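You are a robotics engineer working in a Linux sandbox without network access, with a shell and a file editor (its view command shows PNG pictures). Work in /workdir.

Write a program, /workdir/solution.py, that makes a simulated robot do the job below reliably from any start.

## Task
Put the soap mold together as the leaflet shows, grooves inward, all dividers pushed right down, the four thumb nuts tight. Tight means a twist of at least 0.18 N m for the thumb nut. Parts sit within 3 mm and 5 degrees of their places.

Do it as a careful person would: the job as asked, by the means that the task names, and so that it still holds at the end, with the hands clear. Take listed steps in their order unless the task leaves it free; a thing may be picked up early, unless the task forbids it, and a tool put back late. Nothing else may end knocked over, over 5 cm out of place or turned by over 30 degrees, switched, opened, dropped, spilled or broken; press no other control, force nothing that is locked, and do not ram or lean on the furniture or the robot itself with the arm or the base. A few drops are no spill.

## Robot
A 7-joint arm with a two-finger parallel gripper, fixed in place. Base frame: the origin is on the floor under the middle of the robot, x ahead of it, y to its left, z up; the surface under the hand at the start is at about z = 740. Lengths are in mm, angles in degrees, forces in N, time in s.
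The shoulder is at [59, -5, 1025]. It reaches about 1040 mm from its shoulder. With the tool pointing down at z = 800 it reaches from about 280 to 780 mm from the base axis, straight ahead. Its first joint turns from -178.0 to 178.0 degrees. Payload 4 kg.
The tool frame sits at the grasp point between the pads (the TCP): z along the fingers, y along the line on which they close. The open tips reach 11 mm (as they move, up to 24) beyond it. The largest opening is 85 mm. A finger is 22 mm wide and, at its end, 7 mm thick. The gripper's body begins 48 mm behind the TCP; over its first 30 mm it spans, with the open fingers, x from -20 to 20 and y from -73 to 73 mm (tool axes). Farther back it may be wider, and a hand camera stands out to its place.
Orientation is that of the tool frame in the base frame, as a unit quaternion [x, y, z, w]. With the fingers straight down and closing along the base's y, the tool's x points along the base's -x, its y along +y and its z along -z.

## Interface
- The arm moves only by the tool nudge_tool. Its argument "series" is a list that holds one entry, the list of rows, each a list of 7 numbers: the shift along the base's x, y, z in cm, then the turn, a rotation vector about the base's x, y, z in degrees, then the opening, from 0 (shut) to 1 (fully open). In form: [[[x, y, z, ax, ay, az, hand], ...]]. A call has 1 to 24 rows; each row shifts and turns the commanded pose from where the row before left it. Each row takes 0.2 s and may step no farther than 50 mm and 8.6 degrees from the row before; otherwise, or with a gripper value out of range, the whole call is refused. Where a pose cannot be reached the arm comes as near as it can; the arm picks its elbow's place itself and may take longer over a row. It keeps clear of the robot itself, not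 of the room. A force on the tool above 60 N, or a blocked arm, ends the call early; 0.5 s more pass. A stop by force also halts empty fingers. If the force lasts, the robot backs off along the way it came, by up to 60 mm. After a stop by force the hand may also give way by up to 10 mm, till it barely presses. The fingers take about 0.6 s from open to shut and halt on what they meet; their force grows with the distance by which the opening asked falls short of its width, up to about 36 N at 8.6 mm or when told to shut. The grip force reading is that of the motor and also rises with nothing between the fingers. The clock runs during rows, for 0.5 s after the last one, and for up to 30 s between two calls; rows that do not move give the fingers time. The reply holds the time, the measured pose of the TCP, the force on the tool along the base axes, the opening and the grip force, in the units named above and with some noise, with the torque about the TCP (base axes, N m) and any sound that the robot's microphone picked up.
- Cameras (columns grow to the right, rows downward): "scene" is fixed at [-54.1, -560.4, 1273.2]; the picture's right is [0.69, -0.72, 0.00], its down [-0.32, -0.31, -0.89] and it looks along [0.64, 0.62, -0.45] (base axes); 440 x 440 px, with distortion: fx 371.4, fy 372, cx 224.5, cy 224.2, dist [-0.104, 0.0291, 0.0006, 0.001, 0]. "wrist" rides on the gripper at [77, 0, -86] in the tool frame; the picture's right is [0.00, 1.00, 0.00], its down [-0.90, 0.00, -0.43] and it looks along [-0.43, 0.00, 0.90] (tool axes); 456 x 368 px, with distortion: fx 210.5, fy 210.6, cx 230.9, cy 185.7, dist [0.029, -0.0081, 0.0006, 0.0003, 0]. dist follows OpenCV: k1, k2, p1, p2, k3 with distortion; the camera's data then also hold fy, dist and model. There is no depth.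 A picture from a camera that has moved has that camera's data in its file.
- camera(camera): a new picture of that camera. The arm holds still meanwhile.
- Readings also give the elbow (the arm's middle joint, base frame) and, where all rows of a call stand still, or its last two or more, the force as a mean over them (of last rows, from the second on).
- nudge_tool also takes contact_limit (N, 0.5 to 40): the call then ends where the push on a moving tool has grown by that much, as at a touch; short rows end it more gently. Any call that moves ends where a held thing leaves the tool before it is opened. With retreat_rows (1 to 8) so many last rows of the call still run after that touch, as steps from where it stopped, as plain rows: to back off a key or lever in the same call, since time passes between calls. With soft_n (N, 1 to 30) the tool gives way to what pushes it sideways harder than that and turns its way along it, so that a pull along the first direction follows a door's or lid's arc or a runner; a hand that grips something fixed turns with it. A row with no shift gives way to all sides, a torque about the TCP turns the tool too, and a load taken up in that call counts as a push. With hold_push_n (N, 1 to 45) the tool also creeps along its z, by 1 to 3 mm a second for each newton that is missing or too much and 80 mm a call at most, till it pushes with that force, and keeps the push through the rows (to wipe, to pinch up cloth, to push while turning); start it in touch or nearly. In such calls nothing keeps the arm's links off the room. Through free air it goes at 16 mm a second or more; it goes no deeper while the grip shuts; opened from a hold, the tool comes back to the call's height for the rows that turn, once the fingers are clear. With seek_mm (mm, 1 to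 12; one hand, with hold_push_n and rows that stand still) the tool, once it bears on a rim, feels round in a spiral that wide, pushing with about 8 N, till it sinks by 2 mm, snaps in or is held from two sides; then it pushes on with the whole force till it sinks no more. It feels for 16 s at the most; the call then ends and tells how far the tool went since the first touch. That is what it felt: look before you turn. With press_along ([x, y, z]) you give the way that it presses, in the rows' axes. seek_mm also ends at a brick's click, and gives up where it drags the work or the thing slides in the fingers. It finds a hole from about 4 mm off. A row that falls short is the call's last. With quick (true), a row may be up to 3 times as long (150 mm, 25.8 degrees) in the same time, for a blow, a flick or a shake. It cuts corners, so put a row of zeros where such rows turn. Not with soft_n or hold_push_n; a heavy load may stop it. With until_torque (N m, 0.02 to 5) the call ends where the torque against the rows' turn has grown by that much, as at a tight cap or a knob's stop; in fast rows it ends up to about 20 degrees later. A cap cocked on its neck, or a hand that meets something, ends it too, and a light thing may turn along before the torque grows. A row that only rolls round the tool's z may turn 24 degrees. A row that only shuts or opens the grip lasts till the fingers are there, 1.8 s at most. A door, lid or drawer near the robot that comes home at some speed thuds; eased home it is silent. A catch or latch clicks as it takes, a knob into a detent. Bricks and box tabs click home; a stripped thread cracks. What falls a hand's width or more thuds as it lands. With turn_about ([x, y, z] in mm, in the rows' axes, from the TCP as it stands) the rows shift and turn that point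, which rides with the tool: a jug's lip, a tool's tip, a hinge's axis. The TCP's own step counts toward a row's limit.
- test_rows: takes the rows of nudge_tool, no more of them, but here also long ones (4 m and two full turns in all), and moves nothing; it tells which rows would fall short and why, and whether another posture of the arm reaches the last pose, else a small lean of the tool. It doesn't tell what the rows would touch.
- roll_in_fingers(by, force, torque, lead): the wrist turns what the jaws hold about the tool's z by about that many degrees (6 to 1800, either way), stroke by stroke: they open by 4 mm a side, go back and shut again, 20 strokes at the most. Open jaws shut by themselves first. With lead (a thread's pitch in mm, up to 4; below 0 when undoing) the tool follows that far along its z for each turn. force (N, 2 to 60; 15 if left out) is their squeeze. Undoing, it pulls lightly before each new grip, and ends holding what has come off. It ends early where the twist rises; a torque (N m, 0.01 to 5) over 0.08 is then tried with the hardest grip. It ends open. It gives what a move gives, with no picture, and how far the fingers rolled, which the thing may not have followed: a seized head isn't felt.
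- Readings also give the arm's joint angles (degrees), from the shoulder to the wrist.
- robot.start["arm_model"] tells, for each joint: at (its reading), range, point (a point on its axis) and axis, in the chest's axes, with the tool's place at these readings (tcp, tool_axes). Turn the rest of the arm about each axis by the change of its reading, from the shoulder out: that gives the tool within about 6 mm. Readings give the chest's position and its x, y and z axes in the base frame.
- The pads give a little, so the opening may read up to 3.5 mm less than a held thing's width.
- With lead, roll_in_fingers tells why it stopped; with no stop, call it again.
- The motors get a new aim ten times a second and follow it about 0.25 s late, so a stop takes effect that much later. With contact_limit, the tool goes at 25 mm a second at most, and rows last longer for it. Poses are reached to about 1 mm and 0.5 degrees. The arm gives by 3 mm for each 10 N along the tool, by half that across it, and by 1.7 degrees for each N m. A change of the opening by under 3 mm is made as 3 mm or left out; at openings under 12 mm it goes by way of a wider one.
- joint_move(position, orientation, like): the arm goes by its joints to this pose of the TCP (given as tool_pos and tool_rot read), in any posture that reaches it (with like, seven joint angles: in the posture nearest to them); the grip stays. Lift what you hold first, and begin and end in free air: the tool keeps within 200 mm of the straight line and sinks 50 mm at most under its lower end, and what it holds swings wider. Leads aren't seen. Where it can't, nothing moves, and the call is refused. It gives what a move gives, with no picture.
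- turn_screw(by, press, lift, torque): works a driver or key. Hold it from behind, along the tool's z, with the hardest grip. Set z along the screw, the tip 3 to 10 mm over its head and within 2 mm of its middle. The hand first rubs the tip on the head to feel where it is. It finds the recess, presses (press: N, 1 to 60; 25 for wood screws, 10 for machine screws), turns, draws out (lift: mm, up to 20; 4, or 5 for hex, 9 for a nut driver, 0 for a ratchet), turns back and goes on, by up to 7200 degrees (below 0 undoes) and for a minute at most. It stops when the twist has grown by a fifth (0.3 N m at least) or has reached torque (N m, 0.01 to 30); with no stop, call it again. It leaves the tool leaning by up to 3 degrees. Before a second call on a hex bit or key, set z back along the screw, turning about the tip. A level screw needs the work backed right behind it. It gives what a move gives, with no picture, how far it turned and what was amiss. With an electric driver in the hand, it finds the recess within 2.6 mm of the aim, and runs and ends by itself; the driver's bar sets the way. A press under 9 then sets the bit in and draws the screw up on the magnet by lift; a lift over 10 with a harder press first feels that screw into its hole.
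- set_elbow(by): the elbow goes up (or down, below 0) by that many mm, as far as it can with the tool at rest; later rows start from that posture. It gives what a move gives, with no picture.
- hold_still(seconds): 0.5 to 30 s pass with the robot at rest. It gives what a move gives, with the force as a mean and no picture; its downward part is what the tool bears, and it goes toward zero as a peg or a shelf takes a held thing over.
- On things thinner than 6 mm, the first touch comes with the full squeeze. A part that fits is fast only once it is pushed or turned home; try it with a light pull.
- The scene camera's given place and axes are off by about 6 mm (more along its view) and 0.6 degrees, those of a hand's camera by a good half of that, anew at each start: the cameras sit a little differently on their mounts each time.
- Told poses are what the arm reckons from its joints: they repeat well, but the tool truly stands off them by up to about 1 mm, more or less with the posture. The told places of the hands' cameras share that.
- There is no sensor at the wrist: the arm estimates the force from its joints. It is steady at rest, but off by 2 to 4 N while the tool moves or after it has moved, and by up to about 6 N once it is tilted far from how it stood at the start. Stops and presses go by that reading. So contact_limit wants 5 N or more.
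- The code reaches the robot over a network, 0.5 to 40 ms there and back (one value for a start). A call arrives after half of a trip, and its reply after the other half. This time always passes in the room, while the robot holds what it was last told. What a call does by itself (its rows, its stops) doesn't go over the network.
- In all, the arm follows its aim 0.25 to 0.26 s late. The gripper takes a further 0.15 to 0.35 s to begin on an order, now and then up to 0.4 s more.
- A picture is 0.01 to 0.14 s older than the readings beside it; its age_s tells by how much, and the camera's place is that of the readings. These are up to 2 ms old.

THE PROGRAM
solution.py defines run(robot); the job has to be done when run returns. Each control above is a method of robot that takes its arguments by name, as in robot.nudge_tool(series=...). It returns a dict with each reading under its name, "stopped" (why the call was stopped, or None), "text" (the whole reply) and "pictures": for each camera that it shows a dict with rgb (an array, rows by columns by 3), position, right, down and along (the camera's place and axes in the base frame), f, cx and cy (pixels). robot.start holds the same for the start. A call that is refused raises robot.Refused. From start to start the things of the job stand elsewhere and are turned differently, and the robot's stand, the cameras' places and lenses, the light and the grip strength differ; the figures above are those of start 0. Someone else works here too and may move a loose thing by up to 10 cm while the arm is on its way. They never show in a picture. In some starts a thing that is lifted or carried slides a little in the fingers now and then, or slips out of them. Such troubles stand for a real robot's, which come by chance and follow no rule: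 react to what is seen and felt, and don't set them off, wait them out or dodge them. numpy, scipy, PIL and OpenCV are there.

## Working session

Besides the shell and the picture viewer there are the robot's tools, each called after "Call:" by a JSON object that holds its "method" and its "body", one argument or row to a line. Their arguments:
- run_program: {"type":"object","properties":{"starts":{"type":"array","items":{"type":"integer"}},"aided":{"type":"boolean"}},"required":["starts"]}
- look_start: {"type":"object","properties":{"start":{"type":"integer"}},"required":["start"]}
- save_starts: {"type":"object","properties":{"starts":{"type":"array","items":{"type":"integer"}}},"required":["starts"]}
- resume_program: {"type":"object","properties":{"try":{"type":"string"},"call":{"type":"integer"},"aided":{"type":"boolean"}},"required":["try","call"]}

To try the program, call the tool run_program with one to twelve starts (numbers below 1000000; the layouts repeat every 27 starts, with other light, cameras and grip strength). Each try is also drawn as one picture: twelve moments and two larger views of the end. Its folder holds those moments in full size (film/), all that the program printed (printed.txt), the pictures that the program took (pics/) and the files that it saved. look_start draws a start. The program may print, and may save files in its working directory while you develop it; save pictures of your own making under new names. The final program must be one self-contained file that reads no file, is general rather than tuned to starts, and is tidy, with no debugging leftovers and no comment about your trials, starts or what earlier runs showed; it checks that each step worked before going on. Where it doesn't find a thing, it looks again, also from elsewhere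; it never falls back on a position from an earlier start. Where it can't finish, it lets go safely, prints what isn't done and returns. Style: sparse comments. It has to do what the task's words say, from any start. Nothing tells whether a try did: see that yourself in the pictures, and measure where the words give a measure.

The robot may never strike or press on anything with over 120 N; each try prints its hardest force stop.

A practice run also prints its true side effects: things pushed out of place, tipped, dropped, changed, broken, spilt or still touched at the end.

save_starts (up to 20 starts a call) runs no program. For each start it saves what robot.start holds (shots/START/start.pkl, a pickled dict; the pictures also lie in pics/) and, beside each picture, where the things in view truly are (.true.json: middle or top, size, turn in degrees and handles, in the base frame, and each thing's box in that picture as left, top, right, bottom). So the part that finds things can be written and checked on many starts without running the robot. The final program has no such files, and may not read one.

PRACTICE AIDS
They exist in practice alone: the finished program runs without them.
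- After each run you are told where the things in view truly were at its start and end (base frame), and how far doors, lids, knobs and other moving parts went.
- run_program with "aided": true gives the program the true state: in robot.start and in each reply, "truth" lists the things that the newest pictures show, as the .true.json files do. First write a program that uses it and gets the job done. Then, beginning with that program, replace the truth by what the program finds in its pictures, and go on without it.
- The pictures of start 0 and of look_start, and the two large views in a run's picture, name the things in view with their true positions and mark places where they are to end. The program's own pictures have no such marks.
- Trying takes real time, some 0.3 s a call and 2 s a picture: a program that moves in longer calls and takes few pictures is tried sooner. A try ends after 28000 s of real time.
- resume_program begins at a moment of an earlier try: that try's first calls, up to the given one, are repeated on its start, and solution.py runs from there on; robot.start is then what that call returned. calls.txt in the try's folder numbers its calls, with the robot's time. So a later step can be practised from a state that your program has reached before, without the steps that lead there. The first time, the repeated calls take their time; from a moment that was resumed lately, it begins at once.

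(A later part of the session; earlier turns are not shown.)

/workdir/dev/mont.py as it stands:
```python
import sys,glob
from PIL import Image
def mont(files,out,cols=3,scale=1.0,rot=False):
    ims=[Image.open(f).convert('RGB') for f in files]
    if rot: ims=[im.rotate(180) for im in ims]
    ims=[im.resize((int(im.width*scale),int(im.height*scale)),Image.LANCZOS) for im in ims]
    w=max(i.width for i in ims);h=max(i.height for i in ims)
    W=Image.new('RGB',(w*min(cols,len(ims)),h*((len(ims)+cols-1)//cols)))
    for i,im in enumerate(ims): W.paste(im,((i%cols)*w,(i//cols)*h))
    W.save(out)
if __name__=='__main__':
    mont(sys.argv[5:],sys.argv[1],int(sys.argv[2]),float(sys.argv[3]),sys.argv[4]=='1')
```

View /workdir/v/a.png

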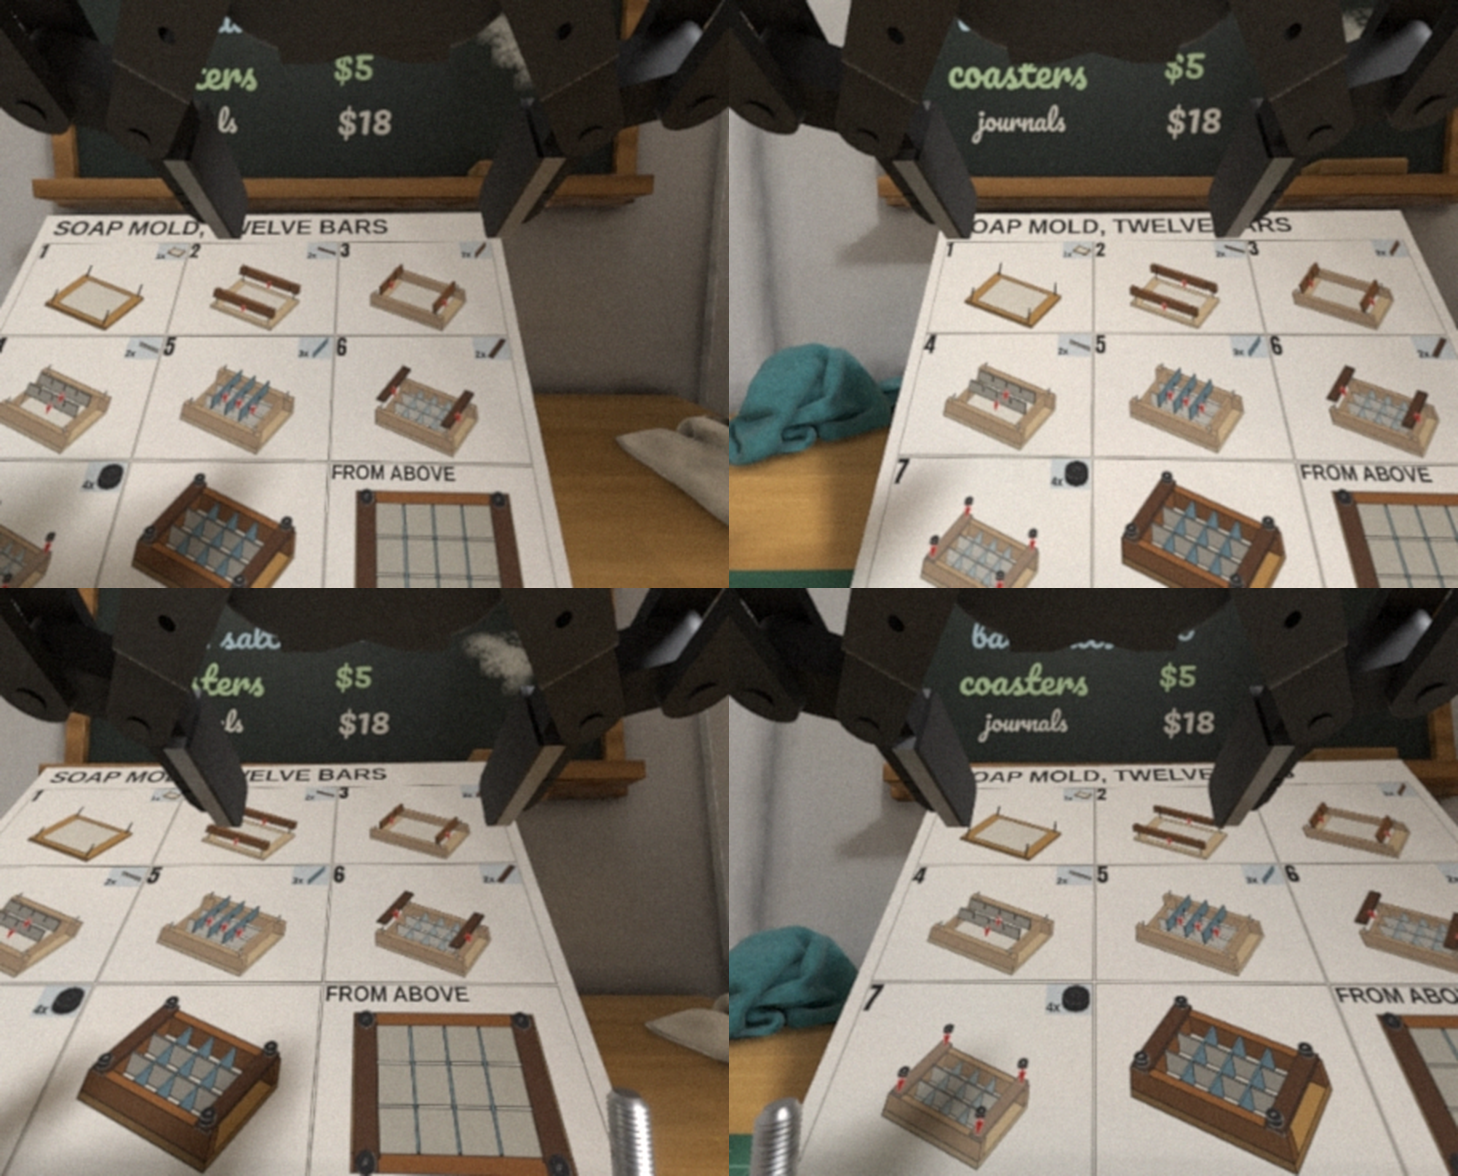

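View /workdir/v/b.png

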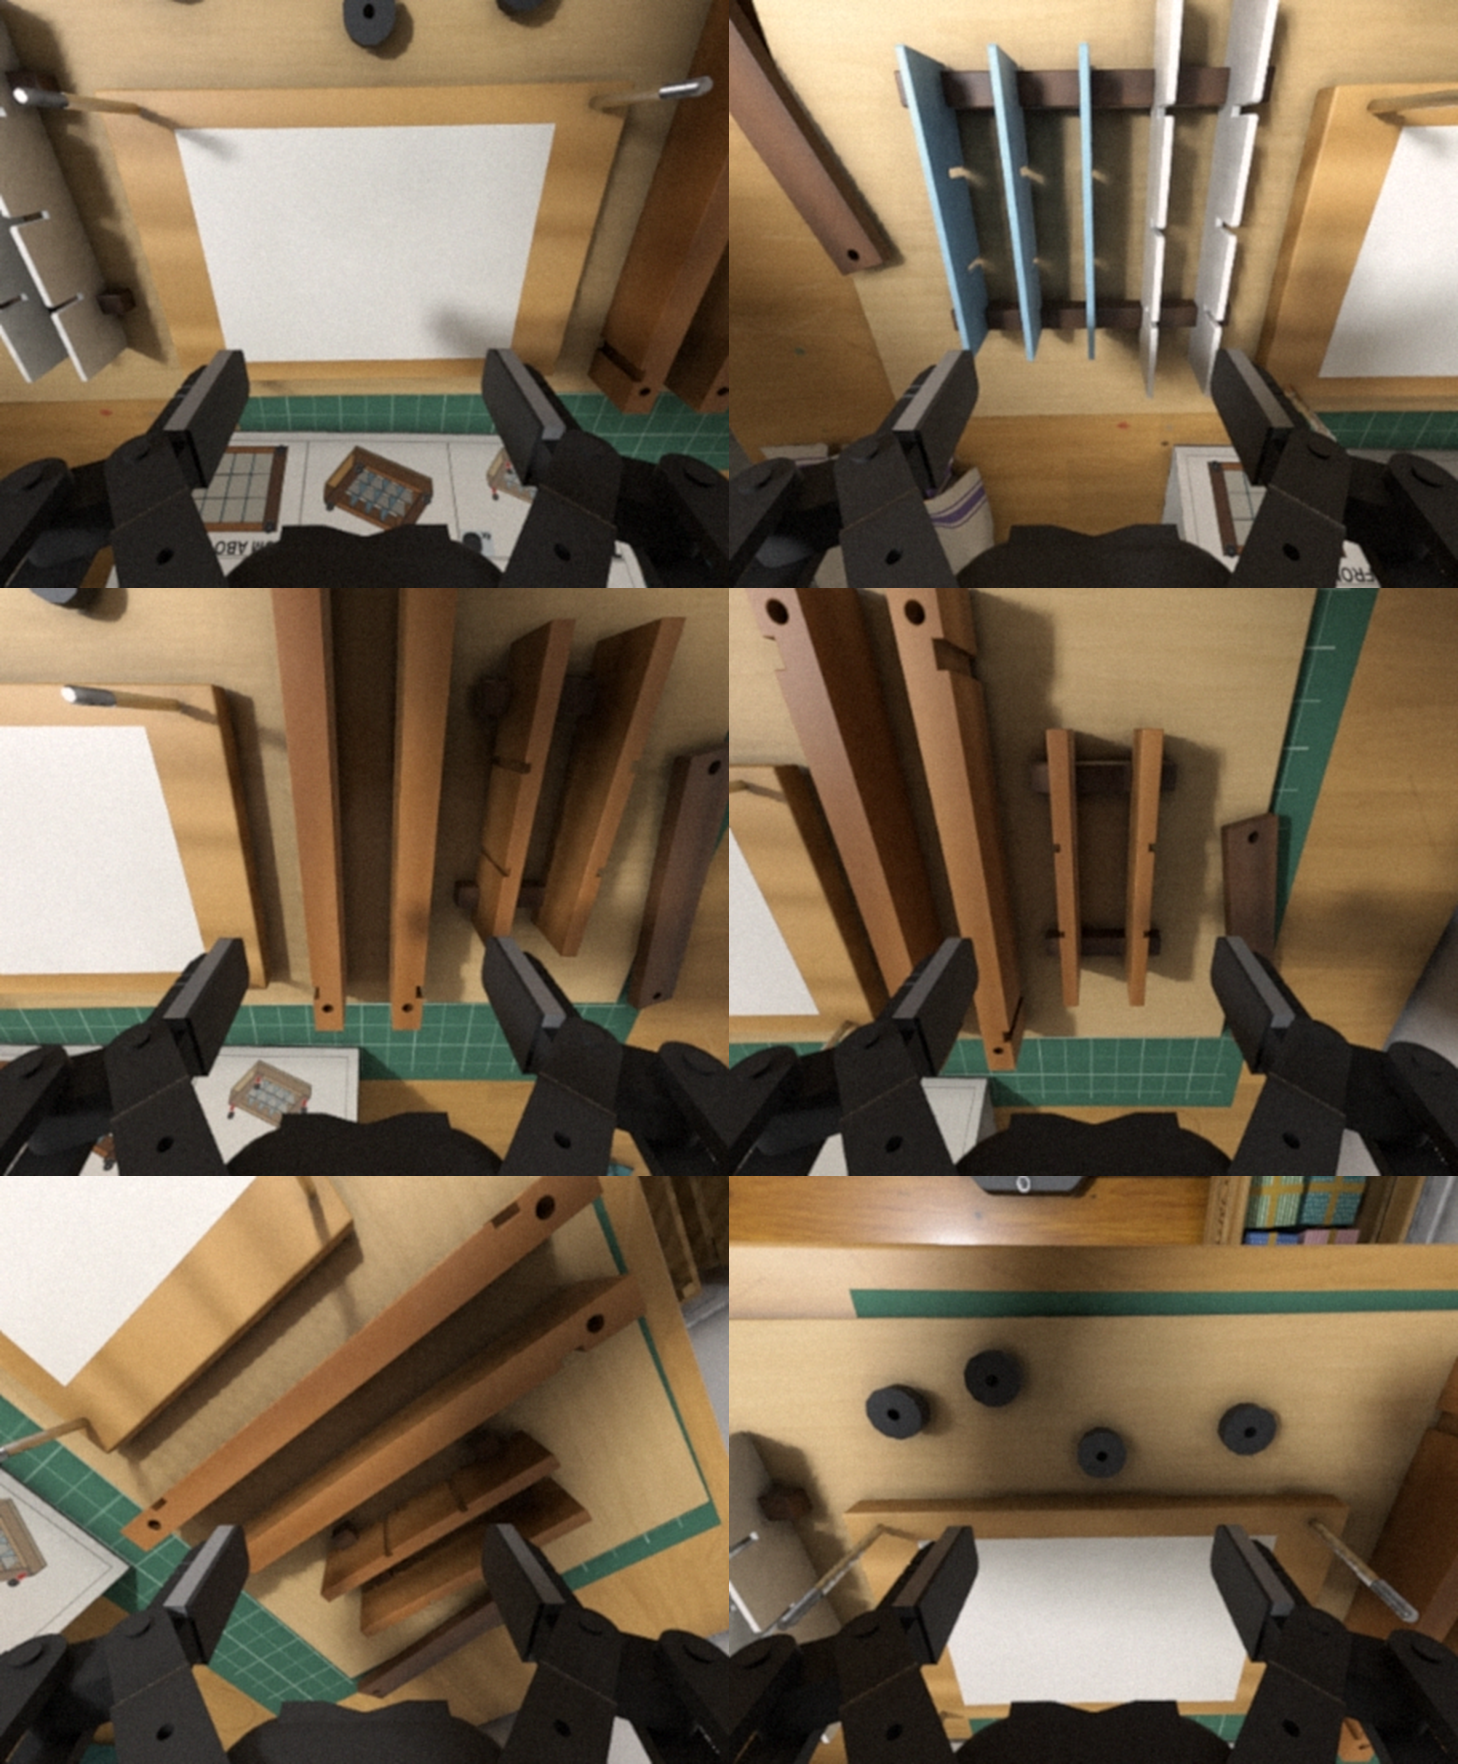

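```bash
cd /workdir
cat > dev/kin.py <<'EOF'
import numpy as np,pickle
from scipy.spatial.transform import Rotation as Rot
np.set_printoptions(precision=1,suppress=True,linewidth=200)
def fk(m,q,chest):
    R=np.eye(3);t=np.zeros(3);pts=[];ax=[]
    for p,a,q0,qi in zip(m['point'],m['axis'],m['at'],q):
        p=np.array(p);a=np.array(a);a=a/np.linalg.norm(a)
        pts.append(R@p+t+chest);ax.append(R@a)
        Ri=Rot.from_rotvec(a*np.radians(qi-q0)).as_matrix()
        t=R@(p-Ri@p)+t;R=R@Ri
    return R@np.array(m['tcp'])+t+chest,R@np.array(m['tool_axes']).T,np.array(pts),np.array(ax)
if __name__=='__main__':
    for s in [0,1,8]:
        st=pickle.load(open('shots/%d/start.pkl'%s,'rb'));m=st['arm_model'];ch=np.array(st['chest position'])
        print(m['at'])
        for q in [[0]*7,[0,30,0,80,0,70,90],[30,30,0,80,0,70,90],[0,30,0,80,0,70,0],[20.6, 77.3, -90.0, 29.1, 83.7, 101.3, 130.1]]:
            p,R,pts,ax=fk(m,q,ch);print(q,p,R.T.ravel())
            if q==[0]*7: print(pts.tolist() and pts.ravel(),ax.ravel())
    print([ (s,pickle.load(open('shots/%d/start.pkl'%s,'rb'))['arm_model']['at']) for s in range(2,27,3)])
EOF
python3 dev/kin.py; grep -a "joints allow" -r runs/004_start0/printed.txt | head
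```

```text
[-15.51, 25.77, -51.13, 87.92, 20.44, 76.12, 142.24]
[0, 0, 0, 0, 0, 0, 0] [  60.     0.9 2069.2] [-1. -0. -0.  0. -1. -0. -0. -0.  1.]
[  60.    -0.2  896.2   60.    -5.6 1024.6   60.   -12.  1235.    60.    -5.6 1445.4   60.1    0.8 1653.8   60.1    0.9 1759.7   60.     1.  1927.2] [ 0.  0.  1. -0.  1.  0.  0.  0. -1. -0.  1.  0. -0.  0. -1. -0.  1.  0.  0.  0. -1.]
[0, 30, 0, 80, 0, 70, 90] [565.9   1.1 972. ] [ 0.  1.  0.  1. -0.  0.  0.  0. -1.]
[30, 30, 0, 80, 0, 70, 90] [497.5 253.9 972. ] [-0.5  0.9  0.   0.9  0.5  0.   0.   0.  -1. ]
[0, 30, 0, 80, 0, 70, 0] [565.9   1.  972. ] [ 1. -0.  0. -0. -1. -0.  0.  0. -1.]
[20.6, 77.3, -90.0, 29.1, 83.7, 101.3, 130.1] [641.6 369.1 880.5] [-1. -0.  0. -0.  1. -0. -0. -0. -1.]
[40.45, 16.4, -6.68, 86.92, 1.92, 76.82, 132.69]
[0, 0, 0, 0, 0, 0, 0] [  60.     1.  2069.4] [-1.  0. -0. -0. -1. -0. -0. -0.  1.]
[  59.9   -0.3  896.5   59.9   -5.7 1024.9   59.9  -12.  1235.3   59.9   -5.7 1445.6   59.9    0.7 1654.    59.9    0.9 1759.9   59.9    1.1 1927.3] [ 0.  0.  1.  0.  1.  0. -0.  0. -1. -0.  1.  0. -0.  0. -1.  0.  1.  0.  0.  0. -1.]
[0, 30, 0, 80, 0, 70, 90] [565.7   1.  972.2] [-0.  1. -0.  1.  0.  0.  0. -0. -1.]
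[30, 30, 0, 80, 0, 70, 90] [497.3 253.7 972.2] [-0.5  0.9 -0.   0.9  0.5  0.   0.  -0.  -1. ]
[0, 30, 0, 80, 0, 70, 0] [565.6   1.  972.2] [ 1.  0.  0.  0. -1.  0.  0. -0. -1.]
[20.6, 77.3, -90.0, 29.1, 83.7, 101.3, 130.1] [641.4 369.  880.7] [-1. -0.  0. -0.  1. -0. -0. -0. -1.]
[-14.1, 12.45, 26.04, 83.46, -5.45, 85.32, -139.96]
[0, 0, 0, 0, 0, 0, 0] [  60.     1.2 2069.6] [-1. -0.  0.  0. -1. -0.  0. -0.  1.]
[  59.8    0.   896.5   59.8   -5.4 1024.9   59.8  -11.7 1235.2   59.8   -5.3 1445.7   59.9    1.  1654.1   59.9    1.2 1760.1   60.     1.3 1927.5] [ 0.  0.  1. -0.  1.  0.  0. -0. -1. -0.  1.  0. -0.  0. -1. -0.  1.  0. -0.  0. -1.]
[0, 30, 0, 80, 0, 70, 90] [565.6   1.3 972.2] [ 0.  1.  0.  1. -0. -0. -0.  0. -1.]
[30, 30, 0, 80, 0, 70, 90] [497.2 254.  972.2] [-0.5  0.9  0.   0.9  0.5 -0.  -0.  -0.  -1. ]
[0, 30, 0, 80, 0, 70, 0] [565.5   1.3 972.2] [ 1. -0. -0. -0. -1. -0. -0.  0. -1.]
[20.6, 77.3, -90.0, 29.1, 83.7, 101.3, 130.1] [641.3 369.5 880.7] [-1. -0.  0. -0.  1. -0. -0. -0. -1.]
[(2, [2.07, 16.31, -33.99, 86.35, 9.16, 80.14, 143.41]), (5, [23.89, 26.93, -17.07, 73.94, 7.78, 80.18, 139.55]), (8, [-14.1, 12.45, 26.04, 83.46, -5.45, 85.32, -139.96]), (11, [-1.81, 27.97, 39.11, 77.02, -17.45, 80.94, -139.72]), (14, [4.84, 14.05, 30.34, 91.42, -7.24, 76.53, -153.57]), (17, [52.85, 15.31, -1.71, 82.61, 0.45, 82.07, 125.45]), (20, [-139.88, -42.48, -85.67, 87.26, -42.48, 94.87, -128.75]), (23, [-38.75, 22.94, -67.83, 92.87, 21.57, 78.82, 148.34]), (26, [58.23, 22.6, -1.19, 81.71, 0.47, 75.67, 120.53])]
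joints allow a turn about the tool's z of: [350.0, -60.0]
dict_keys(['stopped', 'text', 'time_s', 'tool_pos', 'tool_rot', 'contact_force', 'ft_torque', 'grip_width', 'gripper_force', 'joint angles', 'elbow', "joints allow a turn about the tool's z of", 'chest position', 'chest axes', 'truth', 'pictures']) dict_keys([])
```

View /workdir/runs/004_start0/film.png

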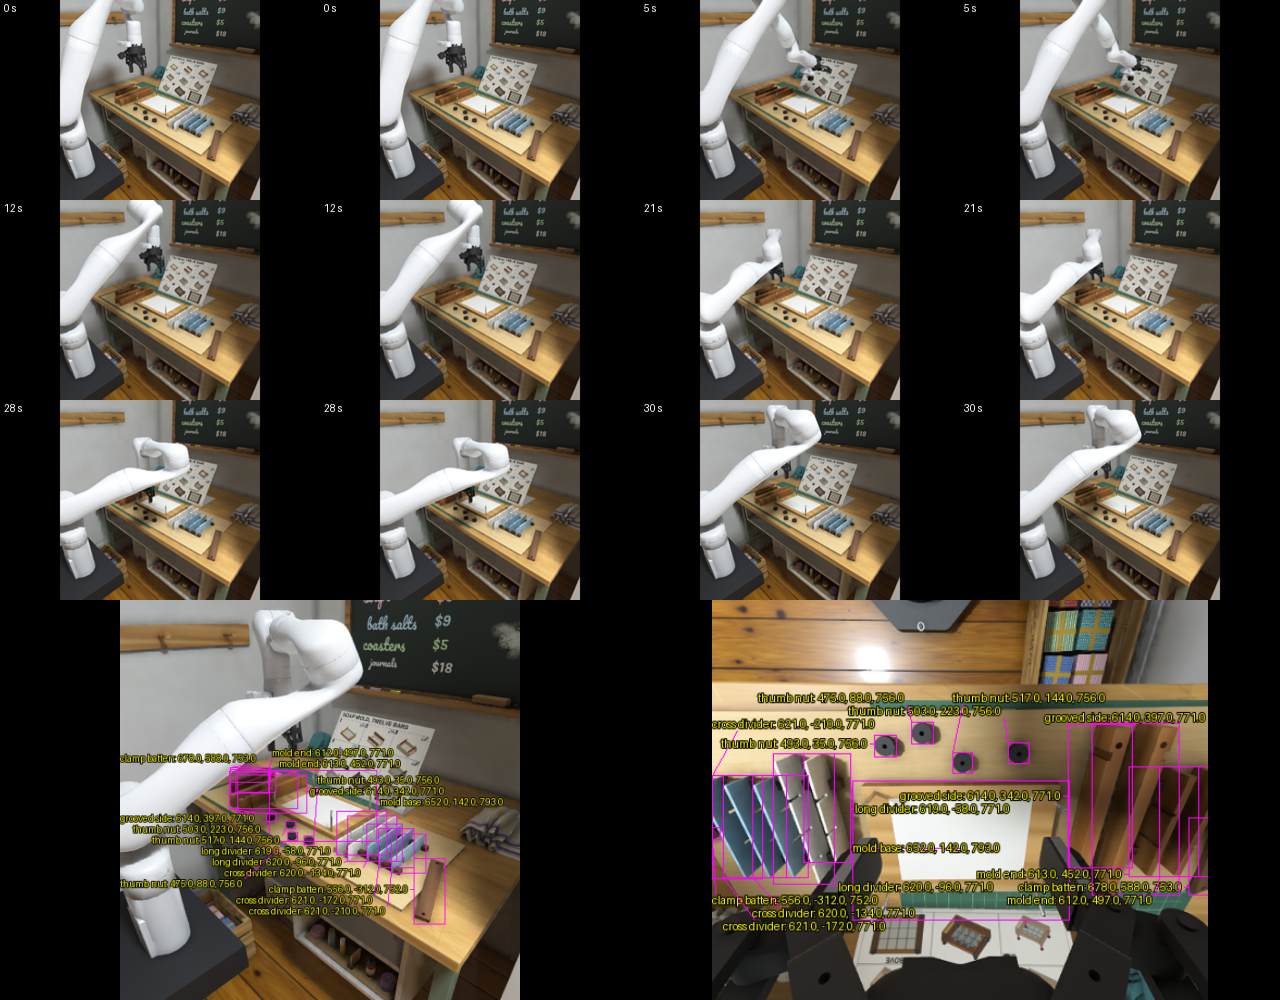

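```bash
cd /workdir
cat > dev/lib1.py <<'EOF'
import numpy as np, pickle, time
from scipy.spatial.transform import Rotation as Rot
np.set_printoptions(precision=2,suppress=True,linewidth=200)
def Rz(a): return Rot.from_euler('z',a,degrees=True).as_matrix()
def Ry(a): return Rot.from_euler('y',a,degrees=True).as_matrix()
def Rx(a): return Rot.from_euler('x',a,degrees=True).as_matrix()
def tool(psi,lean=0,roll=0): return Rz(psi)@Ry(-lean)@Rx(roll)@np.diag([1.,-1,-1])
class Arm:
    def __init__(s,robot):
        s.r=robot; s.last=robot.start; s.hand=1.0; s.n=0
        s.p,s.R=s.meas()
    def meas(s): return np.array(s.last['tool_pos'],float), Rot.from_quat(s.last['tool_rot']).as_matrix()
    def rows(s,p,R,step=40,astep=8,hand=None):
        d=np.array(p,float)-s.p; rv=Rot.from_matrix(R@s.R.T).as_rotvec(degrees=True)
        n=max(1,int(np.ceil(max(np.linalg.norm(d)/step,np.linalg.norm(rv)/astep))))
        return [[*(d/n/10),*(rv/n),s.hand if hand is None else hand]]*n
    def rep(s,tag):
        mp,mR=s.meas()
        print(tag,'t',s.last['time_s'],np.round(s.p,1),'err',np.round(mp-s.p,1),np.round(Rot.from_matrix(mR@s.R.T).as_rotvec(degrees=True),2),'F',s.last['contact_force'],s.last['ft_torque'],'w',s.last['grip_width'],s.last['gripper_force'],'q',s.last['joint angles'],s.last['stopped'] or '')
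    def go(s,p,R=None,step=40,hand=None,**kw):
        if R is None: R=s.R
        if hand is not None: s.hand=hand
        rows=s.rows(p,R,step)
        for i in range(0,len(rows),24):
            s.last=s.r.nudge_tool(series=[[[float(x) for x in r] for r in rows[i:i+24]]],**kw)
            if s.last['stopped']: break
        s.p=np.array(p,float); s.R=R
        s.rep('go')
        mp,mR=s.meas()
        if s.last['stopped']: s.p,s.R=mp,mR
        return s.last
    def jm(s,p,R,like):
        s.last=s.r.joint_move(position=[float(x) for x in p],orientation=[float(x) for x in Rot.from_matrix(R).as_quat()],like=like)
        s.p=np.array(p,float); s.R=R; s.rep('jm')
    def pic(s,name,cam='wrist'):
        r=s.r.camera(camera=cam); s.last=r
        pickle.dump(r,open('p_%s.pkl'%name,'wb'))
        return r
EOF
cat > dev/e2.py <<'EOF'
def run(robot):
    a=Arm(robot); t0=time.time()
    a.jm([520,140,1000],tool(0),[15,25,0,85,0,70,-15]); print(a.last['text'])
    a.pic('top0'); a.rep('pic')
    a.last=robot.hold_still(seconds=0.5); a.rep('hold'); a.last=robot.hold_still(seconds=1); a.rep('hold')
    V=[([620,142,920],0),([650,142,900],60),([650,142,900],120),([650,180,900],90),([650,100,900],-90),([650,142,900],-120),([650,142,900],-45),
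       ([560,270,850],-90),([560,10,850],90),([520,270,850],0),
       ([600,-60,860],0),([600,-78,830],0),([600,-170,860],0),([620,-150,830],-90),([620,-100,830],90),([620,-30,830],90),([560,-312,850],20),([560,-312,800],20),
       ([560,-100,900],0),([600,370,900],0),([470,345,830],0),([470,400,830],0),([650,345,830],0),([610,300,830],90),([590,420,830],90),([570,450,830],0),([560,470,830],0),([590,440,840],-90),
       ([490,88,880],0),([470,88,800],0),([500,144,800],-60)]
    for i,(p,psi) in enumerate(V):
        if abs(p[1]-a.p[1])>100 and min(p[2],a.p[2])<870:
            a.go([*a.p[:2],900]); a.go([*p[:2],900],tool(psi))
        a.go(p,tool(psi)); a.pic('v%02d'%i)
    a.go([620,142,900],tool(0))
    for i,w in enumerate([85,60,40,20,4,0]):
        a.go(a.p,hand=w/85); a.pic('w%02d'%w)
    print(time.time()-t0)
EOF
cat dev/lib1.py dev/e2.py > solution.py
```

```text
(no output)
```

Call:
{"method": "run_program", "body": {
  "starts": [0]
}}

```text
start 0: the program crashed; ended at 9 s after 2 calls; force stops 0; side effects: none; picture: runs/005_start0/film.png
truly, at the start (base frame, mm): mold base middle [652.0, 142.0, 793.0], turned -89.0 degrees; grooved side middle [614.0, 342.0, 771.0], turned -179.0 degrees; mold end middle [613.0, 452.0, 771.0], turned -179.0 degrees; long divider middle [619.0, -58.0, 771.0], turned 1.0 degrees; clamp batten middle [678.0, 588.0, 753.0], turned -77.0 degrees; grooved side middle [614.0, 397.0, 771.0], turned 1.0 degrees; mold end middle [612.0, 497.0, 771.0], turned 1.0 degrees; long divider middle [620.0, -96.0, 771.0], turned 1.0 degrees; clamp batten middle [556.0, -312.0, 752.0], turned 110.0 degrees; cross divider middle [620.0, -134.0, 771.0], turned 1.0 degrees; cross divider middle [621.0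, -172.0, 771.0], turned 1.0 degrees; cross divider middle [621.0, -210.0, 771.0], turned 1.0 degrees; thumb nut middle [503.0, 223.0, 756.0], turned -165.0 degrees; thumb nut middle [517.0, 144.0, 756.0], turned -14.0 degrees; thumb nut middle [475.0, 88.0, 756.0], turned 73.0 degrees; thumb nut middle [493.0, 35.0, 756.0], turned -89.0 degrees
truly, at the end (base frame, mm): mold base middle [652.0, 142.0, 793.0], turned -89.0 degrees; grooved side middle [614.0, 342.0, 771.0], turned -179.0 degrees; mold end middle [613.0, 452.0, 771.0], turned -179.0 degrees; long divider middle [619.0, -58.0, 771.0], turned 1.0 degrees; clamp batten middle [678.0, 588.0, 753.0], turned -77.0 degrees; grooved side middle [614.0, 397.0, 771.0], turned 1.0 degrees; mold end middle [612.0, 497.0, 771.0], turned 1.0 degrees; long divider middle [620.0, -96.0, 771.0], turned 1.0 degrees; clamp batten middle [556.0, -312.0, 752.0], turned 110.0 degrees; cross divider middle [620.0, -134.0, 771.0], turned 1.0 degrees; cross divider middle [621.0, -172.0, 771.0], turned 1.0 degrees; cross divider middle [621.0, -210.0, 771.0], turned 1.0 degrees; thumb nut middle [503.0, 223.0, 756.0], turned -165.0 degrees; thumb nut middle [517.0, 144.0, 756.0], turned -14.0 degrees; thumb nut middle [475.0, 88.0, 756.0], turned 73.0 degrees; thumb nut middle [493.0, 35.0, 756.0], turned -89.0 degrees
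jm t 8.7 [ 520.  140. 1000.] err [-0.1 -0.3  0.3] [0.   0.23 0.34] F [-0.2, 0.5, -0.3] [-0.06, 0.01, 0.12] w 85.1 0.0 q [15.3, 25.7, -2.2, 81.8, 0.9, 72.7, -17.3] 
time_s: 8.7
tool_pos: [519.9, 139.7, 1000.3]
tool_rot: [1.0, 0.003, -0.002, 0.0]
contact_force: [-0.2, 0.5, -0.3]
ft_torque: [-0.06, 0.01, 0.12]
grip_width: 85.1
gripper_force: 0.0
joint angles: [15.3, 25.7, -2.2, 81.8, 0.9, 72.7, -17.3]
elbow: [236.9, 43.1, 1404.1]
chest position: [0.0, -0.2, 1024.6]
chest axes: [[1.0, 0.0, 0.0], [0.0, 1.0, 0.0], [0.0, 0.0, 1.0]]
Traceback (most recent call last):
  File "solution.py", line 42, in run
    a.pic('top0'); a.rep('pic')
                   ~~~~~^^^^^^^
  File "solution.py", line 18, in rep
    mp,mR=s.meas()
          ~~~~~~^^
  File "solution.py", line 12, in meas
    def meas(s): return np.array(s.last['tool_pos'],float), Rot.from_quat(s.last['tool_rot']).as_matrix()
                                 ~~~~~~^^^^^^^^^^^^
KeyError: 'tool_pos'
```

```bash
cd /workdir; R=$(ls -d runs/* | tail -1); echo $R; cut -c1-230 $R/printed.txt | sed -n '1,26p;70,100p'
```

```text
runs/005_start0
jm t 8.7 [ 520.  140. 1000.] err [-0.1 -0.3  0.3] [0.   0.23 0.34] F [-0.2, 0.5, -0.3] [-0.06, 0.01, 0.12] w 85.1 0.0 q [15.3, 25.7, -2.2, 81.8, 0.9, 72.7, -17.3] 
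time_s: 8.7
tool_pos: [519.9, 139.7, 1000.3]
tool_rot: [1.0, 0.003, -0.002, 0.0]
contact_force: [-0.2, 0.5, -0.3]
ft_torque: [-0.06, 0.01, 0.12]
grip_width: 85.1
gripper_force: 0.0
joint angles: [15.3, 25.7, -2.2, 81.8, 0.9, 72.7, -17.3]
elbow: [236.9, 43.1, 1404.1]
chest position: [0.0, -0.2, 1024.6]
chest axes: [[1.0, 0.0, 0.0], [0.0, 1.0, 0.0], [0.0, 0.0, 1.0]]
Traceback (most recent call last):
  File "solution.py", line 42, in run
    a.pic('top0'); a.rep('pic')
                   ~~~~~^^^^^^^
  File "solution.py", line 18, in rep
    mp,mR=s.meas()
          ~~~~~~^^
  File "solution.py", line 12, in meas
    def meas(s): return np.array(s.last['tool_pos'],float), Rot.from_quat(s.last['tool_rot']).as_matrix()
                                 ~~~~~~^^^^^^^^^^^^
```

```bash
cd /workdir; sed -i "s/r=s.r.camera(camera=cam); s.last=r/r=dict(s.r.camera(camera=cam)); r['reading']=s.last/" dev/lib1.py; cat dev/lib1.py dev/e2.py > solution.py
```

```text
(no output)
```

Call:
{"method": "run_program", "body": {
  "starts": [0],
  "aided": true
}}

```text
start 0: the program ran to its end; ended at 104 s after 95 calls; force stops 0; side effects: none; picture: runs/006_start0/film.png
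truly, at the start (base frame, mm): mold base middle [652.0, 142.0, 793.0], turned -89.0 degrees; grooved side middle [614.0, 342.0, 771.0], turned -179.0 degrees; mold end middle [613.0, 452.0, 771.0], turned -179.0 degrees; long divider middle [619.0, -58.0, 771.0], turned 1.0 degrees; clamp batten middle [678.0, 588.0, 753.0], turned -77.0 degrees; grooved side middle [614.0, 397.0, 771.0], turned 1.0 degrees; mold end middle [612.0, 497.0, 771.0], turned 1.0 degrees; long divider middle [620.0, -96.0, 771.0], turned 1.0 degrees; clamp batten middle [556.0, -312.0, 752.0], turned 110.0 degrees; cross divider middle [620.0, -134.0, 771.0], turned 1.0 degrees; cross divider middle [621.0, -172.0, 771.0], turned 1.0 degrees; cross divider middle [621.0, -210.0, 771.0], turned 1.0 degrees; thumb nut middle [503.0, 223.0, 756.0], turned -165.0 degrees; thumb nut middle [517.0, 144.0, 756.0], turned -14.0 degrees; thumb nut middle [475.0, 88.0, 756.0], turned 73.0 degrees; thumb nut middle [493.0, 35.0, 756.0], turned -89.0 degrees
truly, at the end (base frame, mm): mold base middle [652.0, 142.0, 793.0], turned -89.0 degrees; grooved side middle [614.0, 342.0, 771.0], turned -179.0 degrees; mold end middle [613.0, 452.0, 771.0], turned -179.0 degrees; long divider middle [619.0, -58.0, 771.0], turned 1.0 degrees; clamp batten middle [678.0, 588.0, 753.0], turned -77.0 degrees; grooved side middle [614.0, 397.0, 771.0], turned 1.0 degrees; mold end middle [612.0, 497.0, 771.0], turned 1.0 degrees; long divider middle [620.0, -96.0, 771.0], turned 1.0 degrees; clamp batten middle [556.0, -312.0, 752.0], turned 110.0 degrees; cross divider middle [620.0, -134.0, 771.0], turned 1.0 degrees; cross divider middle [621.0, -172.0, 771.0], turned 1.0 degrees; cross divider middle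 [621.0, -210.0, 771.0], turned 1.0 degrees; thumb nut middle [503.0, 223.0, 756.0], turned -165.0 degrees; thumb nut middle [517.0, 144.0, 756.0], turned -14.0 degrees; thumb nut middle [475.0, 88.0, 756.0], turned 73.0 degrees; thumb nut middle [493.0, 35.0, 756.0], turned -89.0 degrees
6.3, 44.4] 
go t 82.8 [570. 450. 830.] err [0.  1.1 0.3] [0. 0. 0.] F [-0.6, -1.6, -0.9] [0.25, -0.22, 0.08] w 85.1 0.1 q [40.4, 63.3, -3.1, 40.4, 2.8, 76.3, -42.5] 
go t 83.7 [560. 470. 830.] err [ 0.1  0.8 -0.3] [0.   0.11 0.11] F [-1.6, -1.2, -1.3] [0.13, -0.27, -0.03] w 85.1 0.0 q [42.3, 64.7, -3.0, 37.5, 2.7, 77.9, -44.0] 
go t 86.7 [590. 440. 840.] err [ 0.5  0.4 -0.4] [ 0.24 -0.08 -0.  ] F [-1.1, 1.0, -0.6] [-0.06, -0.17, 0.04] w 85.1 0.1 q [42.9, 64.3, 12.2, 36.6, -11.3, 79.6, -125.4] 
go t 87.8 [590. 440. 900.] err [ 0.1  0.2 -0.3] [0.08 0.08 0.16] F [-0.4, -0.3, 1.2] [0.03, -0.2, 0.01] w 85.1 0.0 q [42.3, 62.8, 12.5, 28.8, -11.1, 88.9, -126.1] 
go t 90.8 [490.  88. 900.] err [ 1.2  0.5 -0.9] [0.11 0.   0.11] F [-0.4, 0.5, 0.0] [-0.08, -0.01, 0.04] w 85.1 0.0 q [4.5, 27.5, -9.7, 100.3, 5.4, 52.7, -16.3] 
go t 91.5 [490.  88. 880.] err [ 1.2  0.6 -1.1] [0.11 0.11 0.11] F [-1.8, -1.2, 0.6] [0.15, -0.31, 0.01] w 85.1 0.1 q [4.9, 29.3, -9.4, 101.7, 5.9, 49.5, -16.8] 
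go t 92.7 [470.  88. 800.] err [ 0.9  0.8 -0.9] [0.11 0.11 0.  ] F [-0.5, -1.3, -1.1] [0.17, -0.16, 0.13] w 85.1 0.2 q [6.6, 35.8, -7.6, 110.1, 7.6, 34.6, -19.0] 
go t 94.9 [500. 144. 800.] err [ 1.2  1.5 -1. ] [-0.1   0.06 -0.  ] F [-1.9, -1.6, -0.2] [0.26, -0.31, 0.11] w 85.1 0.0 q [24.0, 39.1, 8.9, 101.8, -8.6, 39.8, -70.4] 
go t 97.0 [620. 142. 900.] err [ 1.5  1.2 -0.3] [-0.11 -0.11  0.  ] F [-2.0, -0.1, -1.4] [0.02, -0.25, 0.08] w 85.1 0.1 q [11.2, 43.7, -6.0, 69.1, 4.6, 67.4, -17.3] 
go t 97.7 [620. 142. 900.] err [ 1.3  1.  -0.8] [-0.11  0.    0.  ] F [-2.3, -0.1, -1.2] [0.03, -0.26, 0.09] w 85.1 0.1 q [11.2, 43.7, -5.9, 69.2, 4.6, 67.3, -17.3] 
go t 98.9 [620. 142. 900.] err [ 1.3  1.  -0.7] [-0.11  0.    0.  ] F [-2.2, -0.1, -1.2] [0.02, -0.26, 0.09] w 59.9 0.0 q [11.2, 43.7, -5.9, 69.2, 4.6, 67.3, -17.4] 
go t 100.1 [620. 142. 900.] err [ 1.3  1.  -0.8] [-0.11  0.    0.  ] F [-2.2, -0.1, -1.2] [0.02, -0.26, 0.09] w 40.0 0.0 q [11.2, 43.7, -5.9, 69.2, 4.6, 67.3, -17.4] 
go t 101.4 [620. 142. 900.] err [ 1.3  1.  -0.8] [-0.11  0.    0.  ] F [-2.3, -0.1, -1.3] [0.02, -0.26, 0.09] w 20.0 0.1 q [11.2, 43.7, -5.9, 69.2, 4.6, 67.3, -17.4] 
go t 102.6 [620. 142. 900.] err [ 1.3  1.  -0.8] [-0.11  0.    0.  ] F [-2.2, -0.1, -1.3] [0.03, -0.26, 0.09] w 4.3 0.1 q [11.2, 43.7, -5.9, 69.2, 4.6, 67.3, -17.4] 
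go t 103.7 [620. 142. 900.] err [ 1.3  1.  -0.8] [-0.11  0.    0.  ] F [-2.3, -0.1, -1.3] [0.02, -0.27, 0.09] w 0.0 29.2 q [11.2, 43.7, -5.9, 69.2, 4.6, 67.3, -17.4] 
75.25356268882751
```

```bash
cd /workdir; R=$(ls -d runs/* | tail -1); echo $R; cut -c1-200 $R/printed.txt | sed -n '13,24p;60,100p'
```

```text
runs/006_start0
pic t 8.7 [ 520.  140. 1000.] err [-0.2  0.1  0.5] [-0.11  0.    0.11] F [-1.0, 0.1, -0.8] [0.04, -0.12, 0.1] w 85.1 0.0 q [16.3, 25.5, -0.9, 82.0, 0.5, 72.5, -17.2] 
hold t 9.8 [ 520.  140. 1000.] err [-0.2  0.   0.4] [-0.11  0.    0.11] F [-0.9, 0.0, -0.8] [0.04, -0.11, 0.09] w 85.1 0.2 q [16.2, 25.6, -0.9, 82.0, 0.5, 72.5, -17.1] 
hold t 11.3 [ 520.  140. 1000.] err [-0.2  0.   0.5] [-0.11  0.    0.11] F [-1.0, 0.1, -0.8] [0.03, -0.12, 0.09] w 85.1 0.0 q [16.2, 25.6, -0.9, 82.0, 0.5, 72.5, -17.1] 
go t 12.8 [620. 142. 920.] err [ 0.2 -0.7 -0.4] [-0.11  0.23  0.11] F [-0.7, -0.6, 0.1] [0.03, -0.12, -0.05] w 85.1 0.2 q [14.0, 42.3, -0.2, 67.6, 0.2, 70.3, -14.1] 
go t 15.0 [650. 142. 900.] err [ 0.8 -0.7  0.9] [0.1  0.06 0.  ] F [-1.1, 0.3, 0.3] [0.0, -0.06, 0.04] w 85.1 0.0 q [7.0, 48.3, -14.1, 60.7, 10.8, 72.1, 40.2] 
go t 17.2 [650. 142. 900.] err [ 0.3 -0.1 -0.3] [-0.06 -0.1   0.25] F [-1.0, -1.1, 0.1] [0.2, -0.09, 0.07] w 85.1 0.0 q [1.6, 50.3, -27.3, 60.7, 21.7, 73.5, 94.0] 
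go t 18.5 [650. 180. 900.] err [ 0.4 -0.6 -0.1] [-0.08  0.24 -0.16] F [-1.2, -1.9, -0.9] [0.31, -0.26, 0.01] w 85.1 0.1 q [8.4, 50.7, -20.2, 57.4, 16.2, 74.5, 63.9] 
go t 23.7 [650. 100. 900.] err [-0.2 -0.6 -0.8] [ 0.24 -0.08 -0.16] F [-0.1, 0.0, -0.5] [0.03, -0.03, -0.09] w 85.1 0.1 q [19.2, 46.7, 21.0, 64.8, -16.2, 71.1, -89.3] 
go t 25.1 [650. 142. 900.] err [ 0.3  0.  -0.1] [ 0.02 -0.26  0.  ] F [-0.8, -0.3, -0.6] [0.01, -0.18, -0.1] w 85.1 0.0 q [26.0, 48.7, 27.9, 62.4, -21.5, 73.4, -120.3] 
go t 27.7 [650. 142. 900.] err [ 0.2 -1.1 -0.1] [-0.04 -0.11  0.23] F [-0.5, 0.1, 0.5] [0.12, -0.05, 0.1] w 85.1 0.0 q [18.2, 47.2, 10.6, 61.9, -8.1, 71.5, -53.1] 
go t 28.5 [650. 142. 900.] err [ 0.1 -0.7  0. ] [-0.04 -0.11  0.08] F [-0.6, -0.1, 0.6] [0.13, -0.04, 0.1] w 85.1 0.1 q [18.2, 47.2, 10.6, 61.9, -8.2, 71.4, -53.3] 
go t 30.2 [560. 270. 900.] err [-0.3 -0.3  0.5] [-0.08 -0.08 -0.08] F [-0.9, -0.1, 0.1] [0.0, -0.14, 0.04] w 85.1 0.1 q [39.6, 42.7, 21.6, 72.9, -15.5, 67.3, -107.4] 
go t 91.5 [490.  88. 880.] err [ 1.2  0.6 -1.1] [0.11 0.11 0.11] F [-1.8, -1.2, 0.6] [0.15, -0.31, 0.01] w 85.1 0.1 q [4.9, 29.3, -9.4, 101.7, 5.9, 49.5, -16.8] 
go t 92.7 [470.  88. 800.] err [ 0.9  0.8 -0.9] [0.11 0.11 0.  ] F [-0.5, -1.3, -1.1] [0.17, -0.16, 0.13] w 85.1 0.2 q [6.6, 35.8, -7.6, 110.1, 7.6, 34.6, -19.0] 
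go t 94.9 [500. 144. 800.] err [ 1.2  1.5 -1. ] [-0.1   0.06 -0.  ] F [-1.9, -1.6, -0.2] [0.26, -0.31, 0.11] w 85.1 0.0 q [24.0, 39.1, 8.9, 101.8, -8.6, 39.8, -70.4] 
go t 97.0 [620. 142. 900.] err [ 1.5  1.2 -0.3] [-0.11 -0.11  0.  ] F [-2.0, -0.1, -1.4] [0.02, -0.25, 0.08] w 85.1 0.1 q [11.2, 43.7, -6.0, 69.1, 4.6, 67.4, -17.3] 
go t 97.7 [620. 142. 900.] err [ 1.3  1.  -0.8] [-0.11  0.    0.  ] F [-2.3, -0.1, -1.2] [0.03, -0.26, 0.09] w 85.1 0.1 q [11.2, 43.7, -5.9, 69.2, 4.6, 67.3, -17.3] 
go t 98.9 [620. 142. 900.] err [ 1.3  1.  -0.7] [-0.11  0.    0.  ] F [-2.2, -0.1, -1.2] [0.02, -0.26, 0.09] w 59.9 0.0 q [11.2, 43.7, -5.9, 69.2, 4.6, 67.3, -17.4] 
go t 100.1 [620. 142. 900.] err [ 1.3  1.  -0.8] [-0.11  0.    0.  ] F [-2.2, -0.1, -1.2] [0.02, -0.26, 0.09] w 40.0 0.0 q [11.2, 43.7, -5.9, 69.2, 4.6, 67.3, -17.4] 
go t 101.4 [620. 142. 900.] err [ 1.3  1.  -0.8] [-0.11  0.    0.  ] F [-2.3, -0.1, -1.3] [0.02, -0.26, 0.09] w 20.0 0.1 q [11.2, 43.7, -5.9, 69.2, 4.6, 67.3, -17.4] 
go t 102.6 [620. 142. 900.] err [ 1.3  1.  -0.8] [-0.11  0.    0.  ] F [-2.2, -0.1, -1.3] [0.03, -0.26, 0.09] w 4.3 0.1 q [11.2, 43.7, -5.9, 69.2, 4.6, 67.3, -17.4] 
go t 103.7 [620. 142. 900.] err [ 1.3  1.  -0.8] [-0.11  0.    0.  ] F [-2.3, -0.1, -1.3] [0.02, -0.27, 0.09] w 0.0 29.2 q [11.2, 43.7, -5.9, 69.2, 4.6, 67.3, -17.4] 
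75.25356268882751
```

```bash
cd /workdir; cat > dev/pk.py <<'EOF'
import sys,pickle,numpy as np
from PIL import Image,ImageDraw
def load(f):
    r=pickle.load(open(f,'rb')); p=dict(list(r['pictures'].values())[0]); p['reading']=r.get('reading'); return p
def sheet(ims,out,cols=3,scale=1.0,labels=None,crop=None):
    ims=[Image.fromarray(np.asarray(i).astype(np.uint8)) for i in ims]
    if crop: ims=[i.crop(crop) for i in ims]
    ims=[im.resize((int(im.width*scale),int(im.height*scale)),Image.BICUBIC) for im in ims]
    w=max(i.width for i in ims);h=max(i.height for i in ims)
    W=Image.new('RGB',(w*min(cols,len(ims)),h*((len(ims)+cols-1)//cols)))
    for i,im in enumerate(ims):
        if labels: ImageDraw.Draw(im).text((3,3),str(labels[i]),fill=(255,0,255))
        W.paste(im,((i%cols)*w,(i//cols)*h))
    W.save(out)
if __name__=='__main__':
    run,out,cols,scale=sys.argv[1:5]
    sheet([load('%s/p_%s.pkl'%(run,n))['rgb'] for n in sys.argv[5:]],out,int(cols),float(scale),sys.argv[5:])
EOF
python3 dev/pk.py runs/006_start0 v/a.png 3 1.0 top0 v00 v02 v07 v09 v11 v13 v14 v17 v20 v22 v23 v25 v27 v29;python3 dev/pk.py runs/006_start0 v/b.png 3 1.0 w85 w60 w40 w20 w04 w00
```

```text
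(no output)
```

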